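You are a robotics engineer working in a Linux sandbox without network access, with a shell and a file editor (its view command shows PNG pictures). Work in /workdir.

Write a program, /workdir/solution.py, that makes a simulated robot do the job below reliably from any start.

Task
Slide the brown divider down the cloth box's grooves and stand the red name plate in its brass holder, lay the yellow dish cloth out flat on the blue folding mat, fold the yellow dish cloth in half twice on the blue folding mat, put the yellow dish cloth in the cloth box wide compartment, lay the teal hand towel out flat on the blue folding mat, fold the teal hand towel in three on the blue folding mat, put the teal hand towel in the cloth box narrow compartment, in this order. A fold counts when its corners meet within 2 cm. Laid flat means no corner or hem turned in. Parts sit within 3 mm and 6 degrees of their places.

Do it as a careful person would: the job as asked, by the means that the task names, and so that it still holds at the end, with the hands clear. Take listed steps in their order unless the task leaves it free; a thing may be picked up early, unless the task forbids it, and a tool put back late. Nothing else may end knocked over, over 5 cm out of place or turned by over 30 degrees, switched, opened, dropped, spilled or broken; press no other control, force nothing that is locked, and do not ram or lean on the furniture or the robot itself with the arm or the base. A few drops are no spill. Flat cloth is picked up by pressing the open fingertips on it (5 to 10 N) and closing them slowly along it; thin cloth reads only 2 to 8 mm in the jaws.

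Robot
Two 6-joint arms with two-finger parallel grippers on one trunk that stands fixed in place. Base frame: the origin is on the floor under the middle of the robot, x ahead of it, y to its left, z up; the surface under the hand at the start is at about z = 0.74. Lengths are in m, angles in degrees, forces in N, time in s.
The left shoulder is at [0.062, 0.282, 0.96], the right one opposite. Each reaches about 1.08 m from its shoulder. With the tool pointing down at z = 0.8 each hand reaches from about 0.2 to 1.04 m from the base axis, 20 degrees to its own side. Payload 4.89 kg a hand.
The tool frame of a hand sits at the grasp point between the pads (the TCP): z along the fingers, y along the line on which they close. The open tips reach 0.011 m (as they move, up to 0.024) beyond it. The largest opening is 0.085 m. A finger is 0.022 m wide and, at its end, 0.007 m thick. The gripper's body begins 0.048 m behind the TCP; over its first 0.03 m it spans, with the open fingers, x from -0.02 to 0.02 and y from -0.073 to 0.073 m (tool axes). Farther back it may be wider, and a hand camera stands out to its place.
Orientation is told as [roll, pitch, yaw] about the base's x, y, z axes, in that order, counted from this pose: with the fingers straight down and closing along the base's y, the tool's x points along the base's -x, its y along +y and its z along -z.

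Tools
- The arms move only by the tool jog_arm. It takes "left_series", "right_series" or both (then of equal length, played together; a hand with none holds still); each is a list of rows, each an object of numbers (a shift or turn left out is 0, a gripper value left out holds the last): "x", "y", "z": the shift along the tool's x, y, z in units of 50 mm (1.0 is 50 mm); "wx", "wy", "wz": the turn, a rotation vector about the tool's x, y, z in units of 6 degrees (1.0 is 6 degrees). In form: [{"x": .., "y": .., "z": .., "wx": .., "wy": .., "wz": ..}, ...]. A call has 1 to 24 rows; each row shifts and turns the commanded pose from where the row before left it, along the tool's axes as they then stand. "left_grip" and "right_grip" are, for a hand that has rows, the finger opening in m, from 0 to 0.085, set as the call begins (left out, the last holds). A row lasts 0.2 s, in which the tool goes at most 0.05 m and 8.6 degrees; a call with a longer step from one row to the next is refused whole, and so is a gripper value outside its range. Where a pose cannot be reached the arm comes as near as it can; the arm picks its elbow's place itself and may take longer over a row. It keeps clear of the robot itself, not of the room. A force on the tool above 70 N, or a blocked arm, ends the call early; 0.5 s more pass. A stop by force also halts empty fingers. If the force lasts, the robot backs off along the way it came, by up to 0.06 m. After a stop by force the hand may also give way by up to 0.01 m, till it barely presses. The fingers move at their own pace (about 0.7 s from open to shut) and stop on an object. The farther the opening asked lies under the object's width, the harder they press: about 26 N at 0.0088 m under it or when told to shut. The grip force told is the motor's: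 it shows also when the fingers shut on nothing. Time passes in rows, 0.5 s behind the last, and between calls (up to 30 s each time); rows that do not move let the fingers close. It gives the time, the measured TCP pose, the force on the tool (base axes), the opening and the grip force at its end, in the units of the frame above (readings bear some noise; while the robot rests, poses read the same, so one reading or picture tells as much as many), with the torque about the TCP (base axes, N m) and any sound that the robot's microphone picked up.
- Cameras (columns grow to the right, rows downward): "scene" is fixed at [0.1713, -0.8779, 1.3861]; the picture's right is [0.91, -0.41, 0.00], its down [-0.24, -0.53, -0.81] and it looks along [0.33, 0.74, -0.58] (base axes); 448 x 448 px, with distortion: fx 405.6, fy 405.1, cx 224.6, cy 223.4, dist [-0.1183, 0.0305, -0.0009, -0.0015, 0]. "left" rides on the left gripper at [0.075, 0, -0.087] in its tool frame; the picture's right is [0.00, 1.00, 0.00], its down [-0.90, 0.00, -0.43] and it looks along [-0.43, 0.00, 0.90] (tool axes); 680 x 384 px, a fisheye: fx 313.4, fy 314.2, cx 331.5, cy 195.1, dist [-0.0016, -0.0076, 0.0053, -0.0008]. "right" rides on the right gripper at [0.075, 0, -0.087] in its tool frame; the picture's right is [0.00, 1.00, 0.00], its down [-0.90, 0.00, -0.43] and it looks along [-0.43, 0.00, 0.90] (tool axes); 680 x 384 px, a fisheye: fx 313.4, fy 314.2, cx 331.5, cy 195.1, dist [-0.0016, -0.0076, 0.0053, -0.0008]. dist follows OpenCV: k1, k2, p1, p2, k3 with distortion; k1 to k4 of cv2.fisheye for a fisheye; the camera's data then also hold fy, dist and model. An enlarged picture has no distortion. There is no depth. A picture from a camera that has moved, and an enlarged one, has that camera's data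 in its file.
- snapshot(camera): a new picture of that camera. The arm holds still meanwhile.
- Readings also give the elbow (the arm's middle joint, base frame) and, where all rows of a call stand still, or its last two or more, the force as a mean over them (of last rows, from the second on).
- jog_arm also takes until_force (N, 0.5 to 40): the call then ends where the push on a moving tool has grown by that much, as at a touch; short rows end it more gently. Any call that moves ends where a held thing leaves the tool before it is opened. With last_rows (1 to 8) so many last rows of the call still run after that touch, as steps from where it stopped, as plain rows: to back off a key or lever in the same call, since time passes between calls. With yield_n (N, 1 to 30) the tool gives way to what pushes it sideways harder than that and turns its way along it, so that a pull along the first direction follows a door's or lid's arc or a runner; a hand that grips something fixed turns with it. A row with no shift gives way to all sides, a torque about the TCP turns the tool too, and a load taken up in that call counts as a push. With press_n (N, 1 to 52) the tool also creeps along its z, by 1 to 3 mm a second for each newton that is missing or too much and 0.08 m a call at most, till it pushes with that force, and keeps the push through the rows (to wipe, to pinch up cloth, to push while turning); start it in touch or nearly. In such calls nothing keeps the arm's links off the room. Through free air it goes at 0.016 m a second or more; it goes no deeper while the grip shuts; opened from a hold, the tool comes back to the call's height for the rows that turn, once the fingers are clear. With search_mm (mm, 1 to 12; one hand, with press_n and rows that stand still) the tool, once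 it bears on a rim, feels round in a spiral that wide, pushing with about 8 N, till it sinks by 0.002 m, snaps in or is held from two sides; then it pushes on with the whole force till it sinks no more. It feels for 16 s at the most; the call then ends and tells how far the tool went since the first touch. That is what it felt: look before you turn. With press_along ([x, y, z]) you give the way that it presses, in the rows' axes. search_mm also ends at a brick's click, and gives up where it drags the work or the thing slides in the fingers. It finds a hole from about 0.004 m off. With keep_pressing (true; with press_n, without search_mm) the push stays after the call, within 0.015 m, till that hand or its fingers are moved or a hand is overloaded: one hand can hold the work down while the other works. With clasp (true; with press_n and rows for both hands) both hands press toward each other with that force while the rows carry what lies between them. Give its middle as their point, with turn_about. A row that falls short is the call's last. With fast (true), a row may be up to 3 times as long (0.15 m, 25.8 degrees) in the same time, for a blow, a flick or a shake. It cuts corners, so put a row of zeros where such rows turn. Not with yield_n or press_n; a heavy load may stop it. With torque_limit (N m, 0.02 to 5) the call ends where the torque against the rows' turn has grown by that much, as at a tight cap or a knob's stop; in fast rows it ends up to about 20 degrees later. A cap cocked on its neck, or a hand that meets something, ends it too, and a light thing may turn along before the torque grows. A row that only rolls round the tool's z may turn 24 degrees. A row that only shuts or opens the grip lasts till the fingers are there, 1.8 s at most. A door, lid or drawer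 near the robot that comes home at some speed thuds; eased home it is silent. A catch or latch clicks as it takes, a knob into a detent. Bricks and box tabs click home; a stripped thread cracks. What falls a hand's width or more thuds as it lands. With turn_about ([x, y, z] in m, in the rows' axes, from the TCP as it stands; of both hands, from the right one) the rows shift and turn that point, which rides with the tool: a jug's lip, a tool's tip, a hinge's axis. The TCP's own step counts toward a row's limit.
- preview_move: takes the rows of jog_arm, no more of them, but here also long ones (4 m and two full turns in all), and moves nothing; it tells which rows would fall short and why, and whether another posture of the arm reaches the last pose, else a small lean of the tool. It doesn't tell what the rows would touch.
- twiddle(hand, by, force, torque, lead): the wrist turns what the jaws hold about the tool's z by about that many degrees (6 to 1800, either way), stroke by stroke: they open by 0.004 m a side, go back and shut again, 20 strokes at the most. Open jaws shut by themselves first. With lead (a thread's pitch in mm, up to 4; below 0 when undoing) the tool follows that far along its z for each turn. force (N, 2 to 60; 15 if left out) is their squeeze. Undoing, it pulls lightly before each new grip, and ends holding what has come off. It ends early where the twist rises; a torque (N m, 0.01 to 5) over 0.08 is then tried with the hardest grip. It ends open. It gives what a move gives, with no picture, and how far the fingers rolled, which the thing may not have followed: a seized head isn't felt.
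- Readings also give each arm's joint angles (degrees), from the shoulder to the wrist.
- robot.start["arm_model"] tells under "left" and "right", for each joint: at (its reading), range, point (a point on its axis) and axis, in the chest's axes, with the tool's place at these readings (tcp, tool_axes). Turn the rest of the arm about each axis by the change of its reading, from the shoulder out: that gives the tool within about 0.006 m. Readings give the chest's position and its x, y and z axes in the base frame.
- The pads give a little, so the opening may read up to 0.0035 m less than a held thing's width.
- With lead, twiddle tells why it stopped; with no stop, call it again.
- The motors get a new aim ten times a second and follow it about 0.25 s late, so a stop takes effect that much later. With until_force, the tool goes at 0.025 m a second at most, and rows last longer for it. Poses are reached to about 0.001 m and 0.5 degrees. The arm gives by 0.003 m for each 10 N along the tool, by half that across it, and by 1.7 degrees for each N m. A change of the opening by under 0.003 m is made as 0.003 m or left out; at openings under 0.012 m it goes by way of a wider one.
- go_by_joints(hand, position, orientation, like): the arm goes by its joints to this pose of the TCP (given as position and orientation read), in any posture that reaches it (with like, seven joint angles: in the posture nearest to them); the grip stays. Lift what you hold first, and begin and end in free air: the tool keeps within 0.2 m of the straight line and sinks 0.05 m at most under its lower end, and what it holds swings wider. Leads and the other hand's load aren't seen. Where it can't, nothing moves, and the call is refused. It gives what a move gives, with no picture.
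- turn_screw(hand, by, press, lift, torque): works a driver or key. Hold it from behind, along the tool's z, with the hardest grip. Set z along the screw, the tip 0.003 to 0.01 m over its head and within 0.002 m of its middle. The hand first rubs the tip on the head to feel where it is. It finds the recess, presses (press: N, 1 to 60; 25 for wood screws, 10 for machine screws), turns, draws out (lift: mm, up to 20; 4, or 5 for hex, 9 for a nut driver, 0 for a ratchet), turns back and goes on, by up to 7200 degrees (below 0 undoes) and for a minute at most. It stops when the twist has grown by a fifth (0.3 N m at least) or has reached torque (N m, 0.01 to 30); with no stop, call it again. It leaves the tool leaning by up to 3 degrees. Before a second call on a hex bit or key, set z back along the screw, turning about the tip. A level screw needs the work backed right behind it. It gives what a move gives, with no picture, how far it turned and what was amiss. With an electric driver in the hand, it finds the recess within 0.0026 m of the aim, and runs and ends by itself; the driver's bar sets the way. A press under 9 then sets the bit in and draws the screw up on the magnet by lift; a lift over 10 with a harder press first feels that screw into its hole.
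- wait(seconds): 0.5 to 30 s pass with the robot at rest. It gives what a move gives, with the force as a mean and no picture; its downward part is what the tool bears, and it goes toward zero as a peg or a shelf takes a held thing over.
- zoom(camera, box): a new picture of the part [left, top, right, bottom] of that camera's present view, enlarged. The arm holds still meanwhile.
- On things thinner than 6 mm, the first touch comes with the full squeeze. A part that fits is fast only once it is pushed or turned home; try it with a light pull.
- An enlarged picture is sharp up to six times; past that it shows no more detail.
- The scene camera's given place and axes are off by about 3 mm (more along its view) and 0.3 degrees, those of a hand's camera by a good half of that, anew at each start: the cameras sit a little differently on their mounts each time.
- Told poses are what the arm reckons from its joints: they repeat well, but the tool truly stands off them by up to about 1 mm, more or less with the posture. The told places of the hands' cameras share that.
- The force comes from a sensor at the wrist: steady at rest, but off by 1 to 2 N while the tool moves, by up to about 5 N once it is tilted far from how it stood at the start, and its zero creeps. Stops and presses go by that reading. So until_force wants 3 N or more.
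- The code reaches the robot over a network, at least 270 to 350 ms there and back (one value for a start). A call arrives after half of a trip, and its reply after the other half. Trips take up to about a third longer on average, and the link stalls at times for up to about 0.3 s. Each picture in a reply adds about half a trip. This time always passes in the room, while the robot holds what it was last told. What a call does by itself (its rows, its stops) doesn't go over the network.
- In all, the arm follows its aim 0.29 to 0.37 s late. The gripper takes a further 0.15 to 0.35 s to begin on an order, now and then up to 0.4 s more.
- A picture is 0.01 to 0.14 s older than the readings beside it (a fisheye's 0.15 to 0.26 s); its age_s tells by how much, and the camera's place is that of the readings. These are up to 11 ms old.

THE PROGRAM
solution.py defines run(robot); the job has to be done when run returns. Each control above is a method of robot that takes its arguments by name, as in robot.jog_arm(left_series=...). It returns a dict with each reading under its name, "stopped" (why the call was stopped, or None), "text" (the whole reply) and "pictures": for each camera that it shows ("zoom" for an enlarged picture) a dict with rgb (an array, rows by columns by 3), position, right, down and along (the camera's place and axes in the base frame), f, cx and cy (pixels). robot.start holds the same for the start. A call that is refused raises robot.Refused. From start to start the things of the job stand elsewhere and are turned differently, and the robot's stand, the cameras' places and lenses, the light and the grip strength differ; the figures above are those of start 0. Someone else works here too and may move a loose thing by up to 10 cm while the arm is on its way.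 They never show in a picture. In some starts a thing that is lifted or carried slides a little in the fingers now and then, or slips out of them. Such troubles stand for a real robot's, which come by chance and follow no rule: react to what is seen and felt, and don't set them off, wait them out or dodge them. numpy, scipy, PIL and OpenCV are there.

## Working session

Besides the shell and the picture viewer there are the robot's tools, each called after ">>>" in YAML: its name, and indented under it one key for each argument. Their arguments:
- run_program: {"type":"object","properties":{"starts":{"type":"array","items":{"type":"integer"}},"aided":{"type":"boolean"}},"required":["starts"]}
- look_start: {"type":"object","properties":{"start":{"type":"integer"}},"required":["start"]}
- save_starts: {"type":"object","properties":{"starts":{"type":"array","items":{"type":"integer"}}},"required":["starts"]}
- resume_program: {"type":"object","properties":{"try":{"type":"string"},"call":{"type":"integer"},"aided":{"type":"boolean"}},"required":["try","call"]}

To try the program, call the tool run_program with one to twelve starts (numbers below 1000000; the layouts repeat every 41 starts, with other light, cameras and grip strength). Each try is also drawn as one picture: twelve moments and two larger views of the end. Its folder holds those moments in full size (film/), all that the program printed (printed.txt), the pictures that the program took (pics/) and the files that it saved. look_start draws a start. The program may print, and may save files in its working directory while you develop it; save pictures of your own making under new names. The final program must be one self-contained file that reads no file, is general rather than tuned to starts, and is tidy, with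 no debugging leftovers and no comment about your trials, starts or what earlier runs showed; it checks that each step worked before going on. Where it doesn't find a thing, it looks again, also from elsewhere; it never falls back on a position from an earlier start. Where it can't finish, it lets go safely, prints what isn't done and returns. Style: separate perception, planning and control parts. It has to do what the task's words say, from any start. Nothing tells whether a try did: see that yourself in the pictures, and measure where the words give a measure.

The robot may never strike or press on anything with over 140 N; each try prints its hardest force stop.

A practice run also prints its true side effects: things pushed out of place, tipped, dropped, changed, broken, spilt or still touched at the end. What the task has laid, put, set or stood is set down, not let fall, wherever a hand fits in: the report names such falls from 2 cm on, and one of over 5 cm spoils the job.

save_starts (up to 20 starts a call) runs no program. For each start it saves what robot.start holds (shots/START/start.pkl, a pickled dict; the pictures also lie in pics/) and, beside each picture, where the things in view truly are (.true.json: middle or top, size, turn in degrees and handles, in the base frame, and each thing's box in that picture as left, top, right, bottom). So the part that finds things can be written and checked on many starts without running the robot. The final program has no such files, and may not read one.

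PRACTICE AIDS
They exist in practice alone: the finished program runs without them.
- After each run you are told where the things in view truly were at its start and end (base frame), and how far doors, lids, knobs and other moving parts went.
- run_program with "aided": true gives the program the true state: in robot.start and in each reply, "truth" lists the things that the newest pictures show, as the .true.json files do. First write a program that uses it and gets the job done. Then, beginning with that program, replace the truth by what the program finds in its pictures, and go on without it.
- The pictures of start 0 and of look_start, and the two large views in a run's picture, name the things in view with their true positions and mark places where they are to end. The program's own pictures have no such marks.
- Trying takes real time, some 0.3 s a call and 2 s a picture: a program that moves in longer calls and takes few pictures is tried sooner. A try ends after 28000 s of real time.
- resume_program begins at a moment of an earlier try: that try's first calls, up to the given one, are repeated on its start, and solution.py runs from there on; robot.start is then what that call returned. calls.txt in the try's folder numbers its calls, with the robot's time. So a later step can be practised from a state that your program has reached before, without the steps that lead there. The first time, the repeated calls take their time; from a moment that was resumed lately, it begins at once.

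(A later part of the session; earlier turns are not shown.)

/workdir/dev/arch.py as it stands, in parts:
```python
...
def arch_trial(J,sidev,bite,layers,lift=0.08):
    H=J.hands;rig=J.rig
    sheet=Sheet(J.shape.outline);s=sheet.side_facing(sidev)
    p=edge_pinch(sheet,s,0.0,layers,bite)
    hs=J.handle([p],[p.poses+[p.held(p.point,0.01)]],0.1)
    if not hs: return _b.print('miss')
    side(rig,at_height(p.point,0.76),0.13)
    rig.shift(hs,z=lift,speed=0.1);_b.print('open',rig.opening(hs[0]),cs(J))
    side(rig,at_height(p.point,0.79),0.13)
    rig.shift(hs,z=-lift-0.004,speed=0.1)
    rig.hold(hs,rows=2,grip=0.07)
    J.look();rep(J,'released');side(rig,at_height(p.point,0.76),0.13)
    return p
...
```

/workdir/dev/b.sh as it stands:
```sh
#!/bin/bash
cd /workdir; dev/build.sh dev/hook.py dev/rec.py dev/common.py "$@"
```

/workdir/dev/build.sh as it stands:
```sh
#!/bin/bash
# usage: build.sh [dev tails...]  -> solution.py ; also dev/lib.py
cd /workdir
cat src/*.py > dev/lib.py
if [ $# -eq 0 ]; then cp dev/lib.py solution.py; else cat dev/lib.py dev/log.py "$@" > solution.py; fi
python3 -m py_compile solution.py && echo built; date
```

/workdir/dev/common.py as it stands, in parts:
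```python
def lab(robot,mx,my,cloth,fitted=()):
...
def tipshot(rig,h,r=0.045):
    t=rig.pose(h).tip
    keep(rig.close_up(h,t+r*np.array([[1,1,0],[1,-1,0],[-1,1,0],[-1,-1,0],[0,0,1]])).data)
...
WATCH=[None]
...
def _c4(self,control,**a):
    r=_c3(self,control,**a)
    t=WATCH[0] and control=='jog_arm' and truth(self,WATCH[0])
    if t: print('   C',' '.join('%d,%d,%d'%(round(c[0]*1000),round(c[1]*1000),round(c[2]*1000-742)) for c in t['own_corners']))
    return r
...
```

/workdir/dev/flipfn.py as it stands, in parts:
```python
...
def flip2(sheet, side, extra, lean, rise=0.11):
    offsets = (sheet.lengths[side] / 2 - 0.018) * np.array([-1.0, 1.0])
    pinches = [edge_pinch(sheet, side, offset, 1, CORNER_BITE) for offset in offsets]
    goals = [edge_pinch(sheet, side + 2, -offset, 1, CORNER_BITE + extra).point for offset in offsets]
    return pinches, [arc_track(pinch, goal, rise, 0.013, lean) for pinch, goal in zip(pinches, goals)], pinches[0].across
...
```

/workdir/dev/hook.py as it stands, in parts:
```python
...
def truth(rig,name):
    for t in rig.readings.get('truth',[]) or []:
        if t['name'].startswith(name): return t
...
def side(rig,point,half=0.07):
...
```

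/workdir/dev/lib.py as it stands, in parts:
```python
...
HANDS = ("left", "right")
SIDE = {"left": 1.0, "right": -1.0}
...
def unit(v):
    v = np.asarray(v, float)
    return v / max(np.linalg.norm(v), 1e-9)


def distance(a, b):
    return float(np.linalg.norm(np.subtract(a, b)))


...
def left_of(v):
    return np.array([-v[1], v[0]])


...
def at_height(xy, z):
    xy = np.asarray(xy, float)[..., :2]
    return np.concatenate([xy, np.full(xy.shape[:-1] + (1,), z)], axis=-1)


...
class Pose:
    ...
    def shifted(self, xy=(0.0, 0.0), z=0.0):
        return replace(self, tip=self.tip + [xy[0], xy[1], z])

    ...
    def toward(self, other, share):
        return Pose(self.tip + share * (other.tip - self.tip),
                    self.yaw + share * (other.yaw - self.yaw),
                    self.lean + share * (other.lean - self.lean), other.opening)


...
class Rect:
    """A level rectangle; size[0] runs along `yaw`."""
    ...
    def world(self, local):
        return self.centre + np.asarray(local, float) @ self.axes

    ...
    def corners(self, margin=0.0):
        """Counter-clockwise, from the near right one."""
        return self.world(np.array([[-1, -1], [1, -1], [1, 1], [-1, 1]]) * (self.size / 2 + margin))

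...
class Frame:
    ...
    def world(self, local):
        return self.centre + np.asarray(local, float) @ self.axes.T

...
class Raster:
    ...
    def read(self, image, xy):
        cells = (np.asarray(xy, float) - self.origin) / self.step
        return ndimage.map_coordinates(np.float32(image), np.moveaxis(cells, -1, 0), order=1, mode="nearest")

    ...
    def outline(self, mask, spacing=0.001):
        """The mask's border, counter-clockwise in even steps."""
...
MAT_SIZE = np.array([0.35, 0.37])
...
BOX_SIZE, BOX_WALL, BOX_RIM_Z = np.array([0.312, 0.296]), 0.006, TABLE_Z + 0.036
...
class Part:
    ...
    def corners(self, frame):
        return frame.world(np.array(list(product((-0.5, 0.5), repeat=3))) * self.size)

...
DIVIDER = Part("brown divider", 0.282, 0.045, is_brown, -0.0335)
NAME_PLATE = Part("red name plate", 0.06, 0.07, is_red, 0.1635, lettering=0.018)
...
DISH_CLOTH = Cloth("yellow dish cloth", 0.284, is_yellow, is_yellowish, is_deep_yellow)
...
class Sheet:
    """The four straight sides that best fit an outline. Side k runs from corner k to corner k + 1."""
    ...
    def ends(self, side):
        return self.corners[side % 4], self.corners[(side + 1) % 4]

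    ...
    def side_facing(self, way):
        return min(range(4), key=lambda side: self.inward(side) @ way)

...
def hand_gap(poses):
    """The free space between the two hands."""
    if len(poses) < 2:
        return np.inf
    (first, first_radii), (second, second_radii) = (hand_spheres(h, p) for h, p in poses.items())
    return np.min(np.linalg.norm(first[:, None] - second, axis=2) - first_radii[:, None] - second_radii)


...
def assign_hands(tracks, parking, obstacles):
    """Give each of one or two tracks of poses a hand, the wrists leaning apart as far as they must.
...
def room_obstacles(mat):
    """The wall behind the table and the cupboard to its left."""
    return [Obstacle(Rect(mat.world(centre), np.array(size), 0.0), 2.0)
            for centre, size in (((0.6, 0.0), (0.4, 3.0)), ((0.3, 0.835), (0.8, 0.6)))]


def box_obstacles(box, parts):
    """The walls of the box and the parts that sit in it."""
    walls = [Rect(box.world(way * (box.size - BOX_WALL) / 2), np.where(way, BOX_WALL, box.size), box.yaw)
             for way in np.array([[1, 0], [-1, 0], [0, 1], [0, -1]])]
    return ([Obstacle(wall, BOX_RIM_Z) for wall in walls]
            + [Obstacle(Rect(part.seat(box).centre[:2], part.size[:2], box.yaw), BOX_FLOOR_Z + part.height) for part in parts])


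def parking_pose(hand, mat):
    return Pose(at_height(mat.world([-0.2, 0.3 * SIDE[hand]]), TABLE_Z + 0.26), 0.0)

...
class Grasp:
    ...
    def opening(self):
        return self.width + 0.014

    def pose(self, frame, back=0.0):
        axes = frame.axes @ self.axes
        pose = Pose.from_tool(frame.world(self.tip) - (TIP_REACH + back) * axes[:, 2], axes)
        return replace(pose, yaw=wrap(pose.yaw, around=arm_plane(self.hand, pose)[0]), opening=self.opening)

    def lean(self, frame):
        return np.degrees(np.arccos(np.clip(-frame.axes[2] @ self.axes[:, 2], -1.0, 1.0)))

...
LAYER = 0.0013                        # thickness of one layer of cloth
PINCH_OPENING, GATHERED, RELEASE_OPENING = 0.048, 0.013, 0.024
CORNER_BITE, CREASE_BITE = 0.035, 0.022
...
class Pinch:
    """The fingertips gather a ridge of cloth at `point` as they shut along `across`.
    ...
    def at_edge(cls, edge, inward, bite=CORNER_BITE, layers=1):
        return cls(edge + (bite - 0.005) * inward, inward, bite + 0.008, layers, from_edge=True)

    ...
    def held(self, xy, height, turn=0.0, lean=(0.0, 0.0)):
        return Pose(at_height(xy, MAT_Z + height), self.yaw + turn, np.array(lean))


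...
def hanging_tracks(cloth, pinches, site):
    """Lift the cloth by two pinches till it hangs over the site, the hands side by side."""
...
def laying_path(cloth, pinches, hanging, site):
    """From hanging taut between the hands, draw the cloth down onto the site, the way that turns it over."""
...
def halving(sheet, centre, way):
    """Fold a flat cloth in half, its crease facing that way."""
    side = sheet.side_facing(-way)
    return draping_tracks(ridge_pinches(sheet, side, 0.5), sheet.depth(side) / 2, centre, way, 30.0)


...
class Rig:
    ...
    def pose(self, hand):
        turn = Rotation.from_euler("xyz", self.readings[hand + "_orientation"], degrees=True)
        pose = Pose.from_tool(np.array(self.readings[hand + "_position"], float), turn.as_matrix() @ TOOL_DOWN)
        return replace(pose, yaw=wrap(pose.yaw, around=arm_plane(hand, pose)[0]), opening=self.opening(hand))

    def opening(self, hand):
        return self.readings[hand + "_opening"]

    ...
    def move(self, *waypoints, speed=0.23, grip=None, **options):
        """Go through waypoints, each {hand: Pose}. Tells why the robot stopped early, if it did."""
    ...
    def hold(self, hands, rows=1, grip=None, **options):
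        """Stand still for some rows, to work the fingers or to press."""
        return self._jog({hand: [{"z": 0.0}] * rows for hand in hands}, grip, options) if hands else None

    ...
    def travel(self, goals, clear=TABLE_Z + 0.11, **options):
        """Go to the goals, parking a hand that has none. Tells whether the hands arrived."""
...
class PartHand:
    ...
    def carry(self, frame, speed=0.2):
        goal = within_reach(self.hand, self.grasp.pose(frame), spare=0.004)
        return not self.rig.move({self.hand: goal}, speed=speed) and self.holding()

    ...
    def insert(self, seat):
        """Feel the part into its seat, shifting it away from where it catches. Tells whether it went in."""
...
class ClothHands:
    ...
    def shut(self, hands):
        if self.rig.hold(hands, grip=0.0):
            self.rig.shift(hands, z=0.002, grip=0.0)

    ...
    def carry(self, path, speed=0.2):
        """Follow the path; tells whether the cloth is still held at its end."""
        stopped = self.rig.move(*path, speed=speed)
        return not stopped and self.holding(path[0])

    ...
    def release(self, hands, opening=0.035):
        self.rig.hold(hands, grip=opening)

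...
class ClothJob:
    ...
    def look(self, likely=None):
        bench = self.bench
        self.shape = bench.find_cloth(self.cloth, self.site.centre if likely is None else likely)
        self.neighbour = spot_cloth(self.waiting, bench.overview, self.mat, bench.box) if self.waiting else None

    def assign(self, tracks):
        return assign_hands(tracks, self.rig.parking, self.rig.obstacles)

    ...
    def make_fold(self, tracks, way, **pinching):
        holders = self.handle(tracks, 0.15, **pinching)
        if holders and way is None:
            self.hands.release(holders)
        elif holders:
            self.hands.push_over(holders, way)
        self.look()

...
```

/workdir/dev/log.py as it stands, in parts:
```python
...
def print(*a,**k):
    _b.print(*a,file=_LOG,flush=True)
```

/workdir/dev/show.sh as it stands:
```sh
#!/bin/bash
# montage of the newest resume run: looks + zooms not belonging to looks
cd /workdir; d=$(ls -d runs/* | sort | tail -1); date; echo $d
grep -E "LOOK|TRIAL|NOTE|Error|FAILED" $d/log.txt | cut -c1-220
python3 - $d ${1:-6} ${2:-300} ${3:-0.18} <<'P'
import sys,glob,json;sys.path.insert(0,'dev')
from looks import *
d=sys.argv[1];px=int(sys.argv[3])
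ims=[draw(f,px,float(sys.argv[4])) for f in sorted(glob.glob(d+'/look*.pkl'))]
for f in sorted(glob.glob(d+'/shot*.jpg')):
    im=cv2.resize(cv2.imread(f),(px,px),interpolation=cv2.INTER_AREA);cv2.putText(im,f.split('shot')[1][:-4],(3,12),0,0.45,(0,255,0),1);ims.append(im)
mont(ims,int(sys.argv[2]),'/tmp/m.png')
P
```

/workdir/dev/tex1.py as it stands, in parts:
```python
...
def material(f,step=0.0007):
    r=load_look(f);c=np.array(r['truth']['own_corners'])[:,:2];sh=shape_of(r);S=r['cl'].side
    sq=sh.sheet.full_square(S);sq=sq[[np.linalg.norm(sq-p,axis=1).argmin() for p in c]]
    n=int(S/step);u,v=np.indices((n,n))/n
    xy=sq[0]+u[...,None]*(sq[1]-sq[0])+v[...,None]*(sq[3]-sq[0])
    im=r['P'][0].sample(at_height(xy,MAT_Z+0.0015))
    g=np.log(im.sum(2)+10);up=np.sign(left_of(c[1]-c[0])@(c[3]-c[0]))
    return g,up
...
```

```bash
cd /workdir; cat > dev/t35.py <<'E'
def C(rig): 
    return np.array(truth(rig,'yellow')['own_corners'])
def clasp(J,path):
    rig=J.rig;opened,shut=path[:2]
    rig.travel({h:p.shifted(z=0.02) for h,p in opened.items()},grip={h:p.opening for h,p in opened.items()})
    rig.move({h:p.shifted(z=0.0005) for h,p in opened.items()},speed=0.05)
    for s in (0.5,1.0):
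        rig.move({h:p.toward(shut[h],s).shifted(z=0.0005+0.002*s) for h,p in opened.items()},speed=0.02,grip={h:p.opening+s*(shut[h].opening-p.opening) for h,p in opened.items()})
    J.hands.shut(opened)
@guarded
def run(robot):
    J=lab(robot,0.52,-0.08,DISH_CLOTH);rig=J.rig;H=J.hands;WATCH[0]='yellow'
    def rep(t): _b.print(t,np.int32((C(rig)*1000-[0,0,742]).round()).tolist(),[round(1000*rig.opening(h),1) for h in HANDS])
    J.look();rep('start');c=C(rig)[[3,0]];X=np.array([1.0,0]);Y=np.array([0,1.0])
    pinches=[Pinch.at_edge(p[:2]+[-0.004,-SIDE[h]*0.014],X,0.021) for h,p in zip(HANDS,c)]
    path=J.assign(hanging_tracks(J.cloth,pinches,J.site));clasp(J,path);rep('clasped');tipshot(rig,'right');tipshot(rig,'left')
    H.carry(path[2:],0.2);rep('hanging');side(rig,[0.5,-0.08,0.9],0.22)
    laying,way=laying_path(J.cloth,pinches,{h:rig.pose(h) for h in HANDS},J.site)
    H.carry(laying[:1]);H.carry(laying[1:],0.17);rep('laid');H.release(HANDS,0.045);rep('released')
    J.look();rep('flat');side(rig,at_height(J.shape.centre,0.75),0.2)
    J.make_fold(halving(J.shape.sheet,J.site.centre,-Y),-Y);rep('half');side(rig,at_height(J.shape.centre,0.75),0.17)
E
dev/b.sh dev/t35.py
```

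```text
built
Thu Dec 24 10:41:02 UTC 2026
```

>>> resume_program:
  try: "runs/031_start7"
  call: 83
  aided: true

```text
start 7: the program ran to its end; ended at 245 s after 53 calls; force stops 0; side effects: none; picture: runs/065_start7/film.png
truly, at the start (base frame, m): brown divider middle [0.764, -0.137, 0.768], turned -82.0 degrees; red name plate middle [0.823, -0.129, 0.781], turned -82.0 degrees; yellow dish cloth middle [0.465, 0.197, 0.76], its own corners [[0.442, 0.217, 0.741], [0.45, 0.134, 0.741], [0.519, 0.186, 0.741], [0.449, 0.303, 0.741]], 25% lying open; blue folding mat top [0.52, -0.08, 0.742], turned -90.0 degrees; cloth box wide compartment top [0.587, -0.43, 0.746], turned -90.0 degrees; teal hand towel middle [0.685, 0.207, 0.754], its own corners [[0.764, 0.254, 0.779], [0.758, 0.172, 0.741], [0.714, 0.081, 0.743], [0.553, 0.208, 0.741]], 45% lying open; cloth box narrow compartment top [0.433, -0.43, 0.746], turned -90.0 degrees; cloth box middle [0.535, -0.43, 0.758], turned -90.0 degrees; slotted rest middle [0.794, -0.133, 0.749], turned -82.0 degrees
truly, at the end (base frame, m): brown divider middle [0.764, -0.137, 0.768], turned -82.0 degrees; red name plate middle [0.823, -0.129, 0.781], turned -82.0 degrees; yellow dish cloth middle [0.52, -0.081, 0.744], its own corners [[0.666, -0.013, 0.743], [0.378, -0.017, 0.743], [0.376, -0.015, 0.744], [0.662, -0.017, 0.751]], 50% lying open; blue folding mat top [0.52, -0.08, 0.742], turned -90.0 degrees; cloth box wide compartment top [0.587, -0.43, 0.746], turned -90.0 degrees; teal hand towel middle [0.685, 0.207, 0.754], its own corners [[0.764, 0.254, 0.779], [0.758, 0.172, 0.741], [0.714, 0.081, 0.743], [0.553, 0.209, 0.743]], 45% lying open; cloth box narrow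 compartment top [0.433, -0.43, 0.746], turned -90.0 degrees; slotted rest middle [0.794, -0.133, 0.749], turned -82.0 degrees
start [[386, -241, 11], [669, -238, 1], [669, 48, 1], [387, 43, 11]] [24.8, 24.3]
clasped [[398, -241, 15], [669, -238, 1], [669, 48, 1], [399, 43, 15]] [1.6, 1.6]
hanging [[490, -239, 314], [527, -237, 30], [523, 46, 32], [491, 44, 315]] [1.6, 1.6]
laid [[628, -238, 22], [354, -238, 2], [354, 50, 1], [627, 42, 22]] [1.6, 1.6]
released [[641, -238, 4], [354, -238, 2], [354, 50, 1], [640, 43, 5]] [45.6, 45.6]
flat [[641, -238, 4], [354, -238, 2], [354, 50, 1], [640, 43, 5]] [45.6, 45.6]
half [[666, -13, 1], [378, -17, 1], [376, -15, 2], [662, -17, 9]] [24.3, 23.7]
```

```bash
cd /workdir; dev/show.sh 4 400 0.18
```

```text
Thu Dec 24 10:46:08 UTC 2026
runs/065_start7
LOOK 0 y call 10 area 0.991 len [283. 284. 279. 284.] cd [-1.  2.  2.  2.] sd [1. 1. 1. 1.] ([[0.386, -0.241, 0.753], [0.669, -0.238, 0.743], [0.669, 0.048, 0.743], [0.387, 0.043, 0.753]], 1.0, 0.754)
NOTE l1.6/r1.6
LOOK 1 y call 31 area 1.002 len [283. 281. 285. 286.] cd [ 3. -2. -1.  3.] sd [1. 1. 1. 2.] ([[0.641, -0.238, 0.746], [0.354, -0.238, 0.744], [0.354, 0.05, 0.743], [0.64, 0.043, 0.747]], 1.0, 0.749)
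NOTE F1
NOTE l2.4/r2.4
LOOK 2 y call 52 area 0.510 len [283. 144. 291. 143.] cd [ 2. -1.  4.  3.] sd [1. 1. 2. 1.] ([[0.666, -0.013, 0.743], [0.378, -0.017, 0.743], [0.376, -0.015, 0.744], [0.662, -0.017, 0.751]], 0.5, 0.752)
```

View /tmp/m.png

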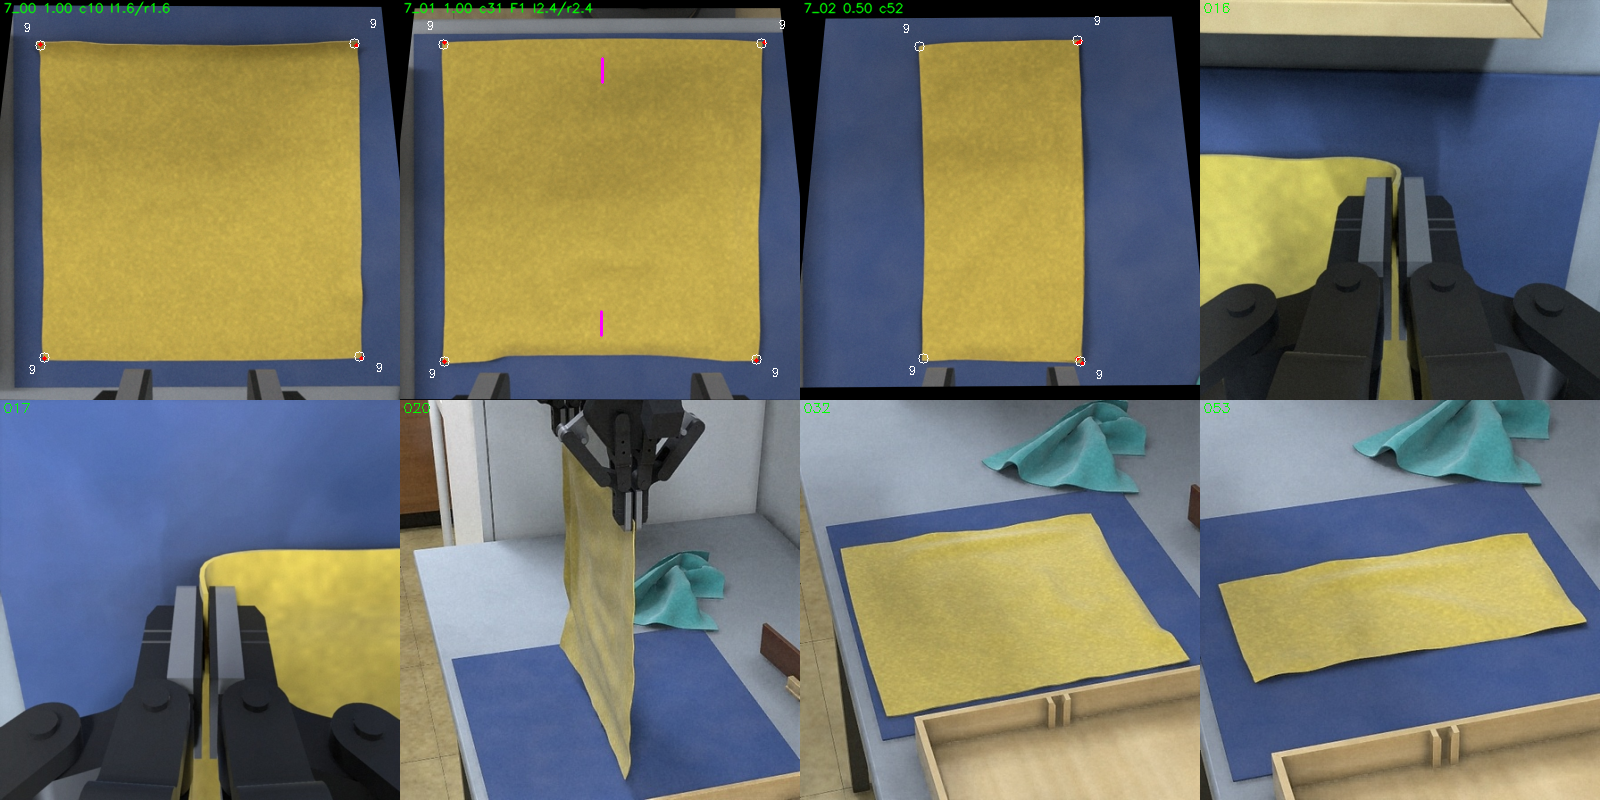

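```bash
cd /workdir; cp -r src dev/src_v4; cat dev/feas.py | head -40; cat dev/ed.py; cat > dev/flip2.py <<'E'
HEM_BITE=0.018
def hem_pinch(sheet,side,offset,bite,layers):
    middle, inward = np.mean(sheet.ends(side), axis=0), sheet.inward(side)
    along = -left_of(inward)
    aside = np.abs((sheet.outline - middle) @ along - offset)
    beside = sheet.outline[aside < aside.min() + 0.006]
    edge=middle + offset * along + np.min((beside - middle) @ inward) * inward
    return Pinch.at_edge(edge, inward, bite, layers),edge
def vault(pinch,start,goal,z):
    rise=0.3*distance(start,goal)
    return [pinch.held(start+share*(goal-start),z+up*rise) for share,up in ((0.36,1),(0.64,1),(1,0))]
def flipping(sheet,side,share,layers,below,short=0.025,inset=0.016):
    first,second=[],[]
    for sign in (-1,1):
        pinch,edge=hem_pinch(sheet,side,sign*(sheet.lengths[side]/2-inset),CORNER_BITE,layers)
        _,far=hem_pinch(sheet,side+2,-sign*(sheet.lengths[(side+2)%4]/2-inset),CORNER_BITE,layers)
        goal=edge+share*(far-edge);way=unit(far-edge);z=(layers+below)*LAYER
        first.append(pinch.poses+vault(pinch,pinch.point,goal-(CORNER_BITE+short)*way,z+0.003))
        stand=goal-(HEM_BITE+short+0.004)*way
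        back=edge+(HEM_BITE+0.008)*way
        second.append([replace(pinch.held(stand,z+0.001),opening=0.05),replace(pinch.held(stand,z+0.002),opening=GATHERED)]
           +vault(pinch,stand,back,layers*LAYER+0.008)+vault(pinch,back,goal-0.013*way,z+0.008))
    return first,second
def flip(J,side,share,layers,below,rep,shots=True):
    rig=J.rig;H=J.hands
    a,b=flipping(J.shape.sheet,side,share,layers,below)
    path=J.assign([x+y for x,y in zip(a,b)]);n=len(a[0])
    if path is None: return rep('nopath')
    hs=list(path[0]);_b.print([(h,round(p.yaw),p.lean.round().tolist()) for h,p in path[0].items()])
    def shot():
        if shots:
            for h in HANDS: tipshot(rig,h)
    H.pinch(path[:2]);rep('pinched')
    H.carry(path[2:n],0.15);rep('over')
    H.release(hs,0.05);rig.move(path[n],speed=0.04);rep('open');shot()
    rig.move(path[n+1],grip=0.03);rig.hold(hs,grip=GATHERED);H.shut(hs);rep('clasped');shot()
    H.carry(path[n+2:],0.15);rep('laid');H.release(hs,0.045);rep('released')
    J.look()
def reporter(rig,name):
    def rep(t):
        T=truth(rig,name)
        _b.print(t,T and ' '.join('%d,%d,%d'%tuple(c) for c in (np.array(T['own_corners'])*1000-[0,0,742]).round()),[round(1000*rig.opening(h),1) for h in HANDS])
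    return rep
E
cat > dev/t36.py <<'E'
@guarded
def run(robot):
    J=lab(robot,0.52,-0.08,DISH_CLOTH);rig=J.rig;H=J.hands;WATCH[0]='yellow';rep=reporter(rig,'yellow')
    J.look();rep('start')
    flip(J,J.shape.sheet.side_facing([1,0]),1.0,2,2,rep);side(rig,at_height(J.shape.centre,0.75),0.11)
E
dev/b.sh dev/flip2.py dev/t36.py
```

```text
import sys;sys.path.insert(0,'/workdir/dev')
from lib import *
def sh(c,size,yaw=0):
    k=Rect(np.array(c),np.array(size),yaw).corners()
    return Sheet(np.concatenate([np.linspace(a,b,200)[:-1] for a,b in zip(k,np.roll(k,-1,0))]))
for mx,my in ((0.52,-0.13),(0.52,0.02),(0.57,0.07),(0.62,-0.13),(0.67,-0.13),(0.67,0.02)):
    mat=Rect(np.array([mx,my]),MAT_SIZE,0.0);box=Rect(mat.world([0.0075,-0.35]),BOX_SIZE,0.0)
    obs=room_obstacles(mat)+box_obstacles(box,[DIVIDER,NAME_PLATE]);park={h:parking_pose(h,mat) for h in HANDS}
    site=Rect(mat.world([0,-0.018]),np.full(2,.284),0.0);c=site.centre;out=[]
    def A(n,t):
        p=assign_hands(t,park,obs)
        out.append(n+':'+('NONE' if p is None else ','.join('%s%.0f/%.0f'%(h[0],np.linalg.norm(p[0][h].lean),max(np.linalg.norm(q[h].lean) for q in p)) for h in sorted(p[0]))+'g%.0f'%(1000*min(min(hand_gap(q),.099) for q in p))))
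    s=sh(c,[.284,.284]);A('F1',halving(s,c,np.array([0,-1.])))
    for w in (1,-1):
        s=sh(c,[.284,.142]);A('F2',quartering(s,s.side_facing([w,0]),c+[0.067,0],np.array([0,-1.])))
        s=sh(c+[0.067,0],[.142,.142]);A('SY',drawing_in(s,s.side_facing([0,-1]),compartment(box,True)))
        s=sh(c,[.245,.245]);A('F3',pleating(s,s.side_facing([w,0]))[0])
        s=sh(c-[w*0.08,0],[.08,.245]);A('ST',lifting_in(s,s.side_facing([w,0]),compartment(box,False)))
    print(mx,my,*out)
def sub(f,a,b,n=1):
    f='/workdir/src/'+f;s=open(f).read();assert a in s,(f,a);open(f,'w').write(s.replace(a,b) if n==0 else s.replace(a,b,n))
def cut(f,a,b,new):
    "replace from marker a up to (not including) marker b (None: to the end)"
    f='/workdir/src/'+f;s=open(f).read();i=s.index(a);j=len(s) if b is None else s.index(b,i+1);open(f,'w').write(s[:i]+new+s[j:])
built
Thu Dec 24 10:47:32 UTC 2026
```

>>> resume_program:
  try: "runs/031_start7"
  call: 97
  aided: true

```text
start 7: the program ran to its end; ended at 259 s after 42 calls; force stops 0; side effects: none; picture: runs/066_start7/film.png
truly, at the start (base frame, m): brown divider middle [0.764, -0.137, 0.768], turned -82.0 degrees; red name plate middle [0.823, -0.129, 0.781], turned -82.0 degrees; yellow dish cloth middle [0.465, 0.197, 0.76], its own corners [[0.442, 0.217, 0.741], [0.45, 0.134, 0.741], [0.519, 0.186, 0.741], [0.449, 0.303, 0.741]], 25% lying open; blue folding mat top [0.52, -0.08, 0.742], turned -90.0 degrees; cloth box wide compartment top [0.587, -0.43, 0.746], turned -90.0 degrees; teal hand towel middle [0.685, 0.207, 0.754], its own corners [[0.764, 0.254, 0.779], [0.758, 0.172, 0.741], [0.714, 0.081, 0.743], [0.553, 0.208, 0.741]], 45% lying open; cloth box narrow compartment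 top [0.433, -0.43, 0.746], turned -90.0 degrees; cloth box middle [0.535, -0.43, 0.758], turned -90.0 degrees; slotted rest middle [0.794, -0.133, 0.749], turned -82.0 degrees
truly, at the end (base frame, m): brown divider middle [0.764, -0.137, 0.768], turned -82.0 degrees; red name plate middle [0.823, -0.129, 0.781], turned -82.0 degrees; yellow dish cloth middle [0.442, -0.084, 0.747], its own corners [[0.37, -0.018, 0.743], [0.381, -0.018, 0.758], [0.377, -0.018, 0.754], [0.376, -0.019, 0.753]], 27% lying open; blue folding mat top [0.52, -0.08, 0.742], turned -90.0 degrees; cloth box wide compartment top [0.587, -0.43, 0.746], turned -90.0 degrees; teal hand towel middle [0.685, 0.207, 0.754], its own corners [[0.764, 0.254, 0.779], [0.758, 0.172, 0.741], [0.714, 0.081, 0.743], [0.553, 0.209, 0.743]], 45% lying open; cloth box narrow compartment top [0.433, -0.43, 0.746], turned -90.0 degrees; slotted rest middle [0.794, -0.133, 0.749], turned -82.0 degrees; cloth box middle [0.535, -0.43, 0.758], turned -90.0 degrees
start 370,-18,1 657,-17,1 658,-16,3 378,-19,16 [24.3, 24.3]
[('right', 91, [2.0, 0.0]), ('left', -89, [2.0, 0.0])]
pinched 370,-18,1 630,-20,1 632,-17,14 379,-19,16 [6.7, 5.6]
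over 370,-18,1 440,-21,7 440,-18,20 378,-19,16 [6.7, 5.6]
open 370,-18,1 437,-18,19 412,-18,14 379,-19,16 [50.4, 49.9]
clasped 370,-18,1 422,-19,20 422,-19,17 379,-19,16 [2.4, 2.4]
laid 370,-18,1 388,-20,26 388,-20,23 377,-19,15 [2.4, 2.4]
released 370,-18,1 381,-18,16 377,-18,12 376,-19,11 [45.1, 44.8]
```

```bash
cd /workdir; dev/show.sh 4 400 0.18
```

```text
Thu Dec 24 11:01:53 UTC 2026
runs/066_start7
LOOK 0 y call 10 area 0.498 len [280. 143. 283. 141.] cd [-1.  1.  1.  5.] sd [1. 0. 1. 1.] ([[0.37, -0.018, 0.743], [0.657, -0.017, 0.743], [0.658, -0.016, 0.745], [0.378, -0.019, 0.758]], 0.51, 0.758)
NOTE l6.7/r5.6
NOTE l2.4/r2.4
LOOK 1 y call 40 area 0.242 len [135. 142. 138. 145.] cd [3. 1. 2. 7.] sd [1. 0. 0. 1.] ([[0.37, -0.018, 0.743], [0.381, -0.018, 0.758], [0.377, -0.018, 0.754], [0.376, -0.019, 0.753]], 0.27, 0.759)
```

View /tmp/m.png

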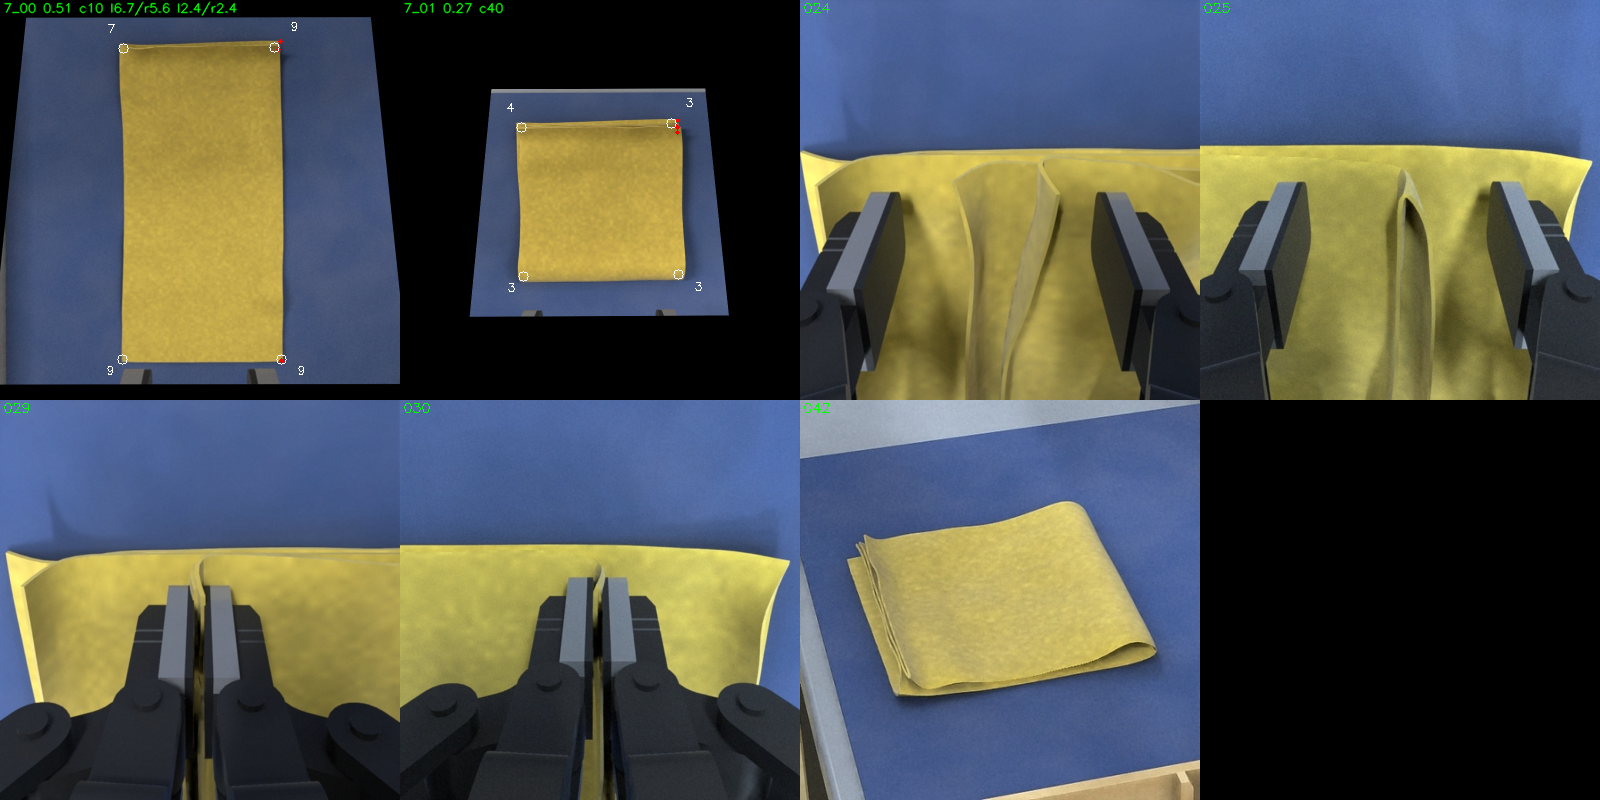

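```bash
cd /workdir; cat > dev/feas3.py <<'E'
import sys;sys.path.insert(0,'/workdir/dev')
from lib import *
exec(open('/workdir/dev/flip2.py').read())
def sh(c,size,yaw=0):
    k=Rect(np.array(c),np.array(size),yaw).corners()
    return Sheet(np.concatenate([np.linspace(a,b,200)[:-1] for a,b in zip(k,np.roll(k,-1,0))]))
for mx,my in ((0.52,-0.13),(0.52,0.02),(0.57,0.07),(0.57,-0.13),(0.62,-0.13),(0.67,-0.13),(0.67,-0.08),(0.67,0.02)):
    mat=Rect(np.array([mx,my]),MAT_SIZE,0.0);box=Rect(mat.world([0.0075,-0.35]),BOX_SIZE,0.0)
    obs=room_obstacles(mat)+box_obstacles(box,[DIVIDER,NAME_PLATE]);park={h:parking_pose(h,mat) for h in HANDS}
    site=Rect(mat.world([0,-0.01]),np.full(2,.284),0.0);c=site.centre;out=[]
    def A(n,t):
        p=assign_hands([x+y for x,y in zip(*t)],park,obs)
        out.append(n+':'+('NONE' if p is None else ','.join('%s%.0f/%.0f'%(h[0],np.linalg.norm(p[0][h].lean),max(np.linalg.norm(q[h].lean) for q in p)) for h in sorted(p[0]))+'g%.0f'%(1000*min(min(hand_gap(q),.099) for q in p))))
    for n,w in (('+x',(1,0)),('-x',(-1,0)),('+y',(0,1))):
        s=sh(c,[.284,.284]);A('F1'+n,flipping(s,s.side_facing(-np.array(w)),1.0,1,1))
    for w in (1,-1):
      for yaw in (-6,6):
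        s=sh(c+[w*0.073,0],[.138,.284],yaw);A('F2y@%d'%w,flipping(s,s.side_facing([0,-1]),1.0,2,2))
    print(mx,my,*out)
E
python3 dev/feas3.py
```

```text
0.52 -0.13 F1+x:l1/3,r1/3g99 F1-x:l1/3,r1/3g99 F1+y:l1/3,r1/3g74 F2y@1:l4/18,r18/18g35 F2y@1:l2/18,r18/18g37 F2y@-1:l12/13,r12/13g40 F2y@-1:l12/13,r12/13g50
0.52 0.02 F1+x:l1/3,r1/3g99 F1-x:l1/3,r1/3g99 F1+y:l1/3,r1/3g68 F2y@1:l12/13,r12/13g37 F2y@1:l12/13,r12/13g37 F2y@-1:l12/13,r12/13g39 F2y@-1:l12/13,r12/13g39
0.57 0.07 F1+x:l1/3,r1/3g99 F1-x:l1/3,r1/3g99 F1+y:l1/3,r1/3g69 F2y@1:l12/13,r12/13g38 F2y@1:l12/13,r12/13g36 F2y@-1:l12/13,r12/13g41 F2y@-1:l12/13,r12/13g36
0.57 -0.13 F1+x:l1/3,r1/3g99 F1-x:l1/3,r1/3g99 F1+y:l1/3,r1/3g68 F2y@1:l18/18,r18/18g37 F2y@1:l18/18,r18/18g37 F2y@-1:l12/13,r12/13g39 F2y@-1:l12/13,r12/13g47
0.62 -0.13 F1+x:l1/3,r1/3g99 F1-x:l1/3,r1/3g99 F1+y:l1/3,r1/3g68 F2y@1:l18/18,r18/18g37 F2y@1:l18/18,r18/18g37 F2y@-1:l11/13,r12/13g38 F2y@-1:l11/13,r12/13g46
0.67 -0.13 F1+x:l1/3,r1/3g99 F1-x:l1/3,r1/3g99 F1+y:l1/3,r1/3g68 F2y@1:l18/18,r18/18g33 F2y@1:l18/18,r18/18g37 F2y@-1:l3/18,r18/18g30 F2y@-1:l2/18,r18/18g33
0.67 -0.08 F1+x:l1/3,r1/3g99 F1-x:l1/3,r1/3g99 F1+y:l1/3,r1/3g68 F2y@1:l12/13,r12/13g35 F2y@1:l18/18,r18/18g26 F2y@-1:l12/13,r12/13g36 F2y@-1:l11/13,r12/13g41
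0.67 0.02 F1+x:l1/3,r1/3g99 F1-x:l1/3,r1/3g99 F1+y:l1/3,r1/3g68 F2y@1:l18/18,r18/18g26 F2y@1:NONE F2y@-1:l12/13,r12/13g37 F2y@-1:l12/13,r12/13g37
```

```bash
cd /workdir && wc -l src/* && ls dev runs | head -150
```

```text
   190 src/00_head.py
   134 src/10_camera.py
    57 src/11_edges.py
    53 src/12_mat.py
   176 src/13_parts.py
   228 src/16_cloth.py
   222 src/20_plan_arm.py
   116 src/22_plan_parts.py
   304 src/26_plan_cloth.py
   139 src/30_control.py
    78 src/31_part_hands.py
   119 src/32_cloth_hands.py
    90 src/40_bench.py
    88 src/41_job_parts.py
   195 src/42_job_cloth.py
    25 src/50_run.py
  2214 total
dev:
_keys.py
arch.py
b.sh
base.py
big.py
build.sh
cam.py
cl.py
common.py
corners.py
drape2.py
drape3.py
e1.py
e2.py
e3.py
e4.py
ed.py
f2log.py
feas.py
feas2.py
feas3.py
flip2.py
flipfn.py
full.py
hook.py
jl.py
keys.py
lab.py
lib.py
log.py
looks.py
looks2.py
miss.py
mont.py
op.py
pinches.py
pleats.py
r0.py
r1.py
r2.py
r3.py
r4.py
rec.py
rect.py
see.sh
show.sh
shuts.py
src_v1
src_v2
src_v3
src_v4
stack.py
stowby.py
sumlog.py
t10.py
t11.py
t12.py
t13.py
t14.py
t15.py
t16.py
t17.py
t18.py
t19.py
t2.py
t20.py
t21.py
t22.py
t23.py
t24.py
t25.py
t26.py
t27.py
t28.py
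t29.py
t3.py
t30.py
t31.py
t32.py
t33.py
t34.py
t35.py
t36.py
t4.py
t5.py
t6.py
t7.py
t8.py
t9.py
t_flat.py
tab.py
tex1.py

runs:
002_start1
005_start0
006_start0
007_start0
007_start1
007_start2
007_start3
008_start1
008_start11
008_start14
008_start32
008_start4
008_start6
009_start0
009_start2
009_start4
010_start2
011_start2
012_start2
013_start2
014_start2
015_start2
016_start2
017_start2
018_start2
019_start2
020_start0
020_start1
020_start11
020_start13
020_start14
020_start17
020_start2
020_start3
020_start32
020_start4
020_start5
020_start6
021_start0
021_start1
021_start11
021_start13
021_start14
021_start17
021_start2
021_start3
021_start32
021_start4
021_start5
021_start6
022_start17
023_start17
024_start17
025_start17
026_start17
```

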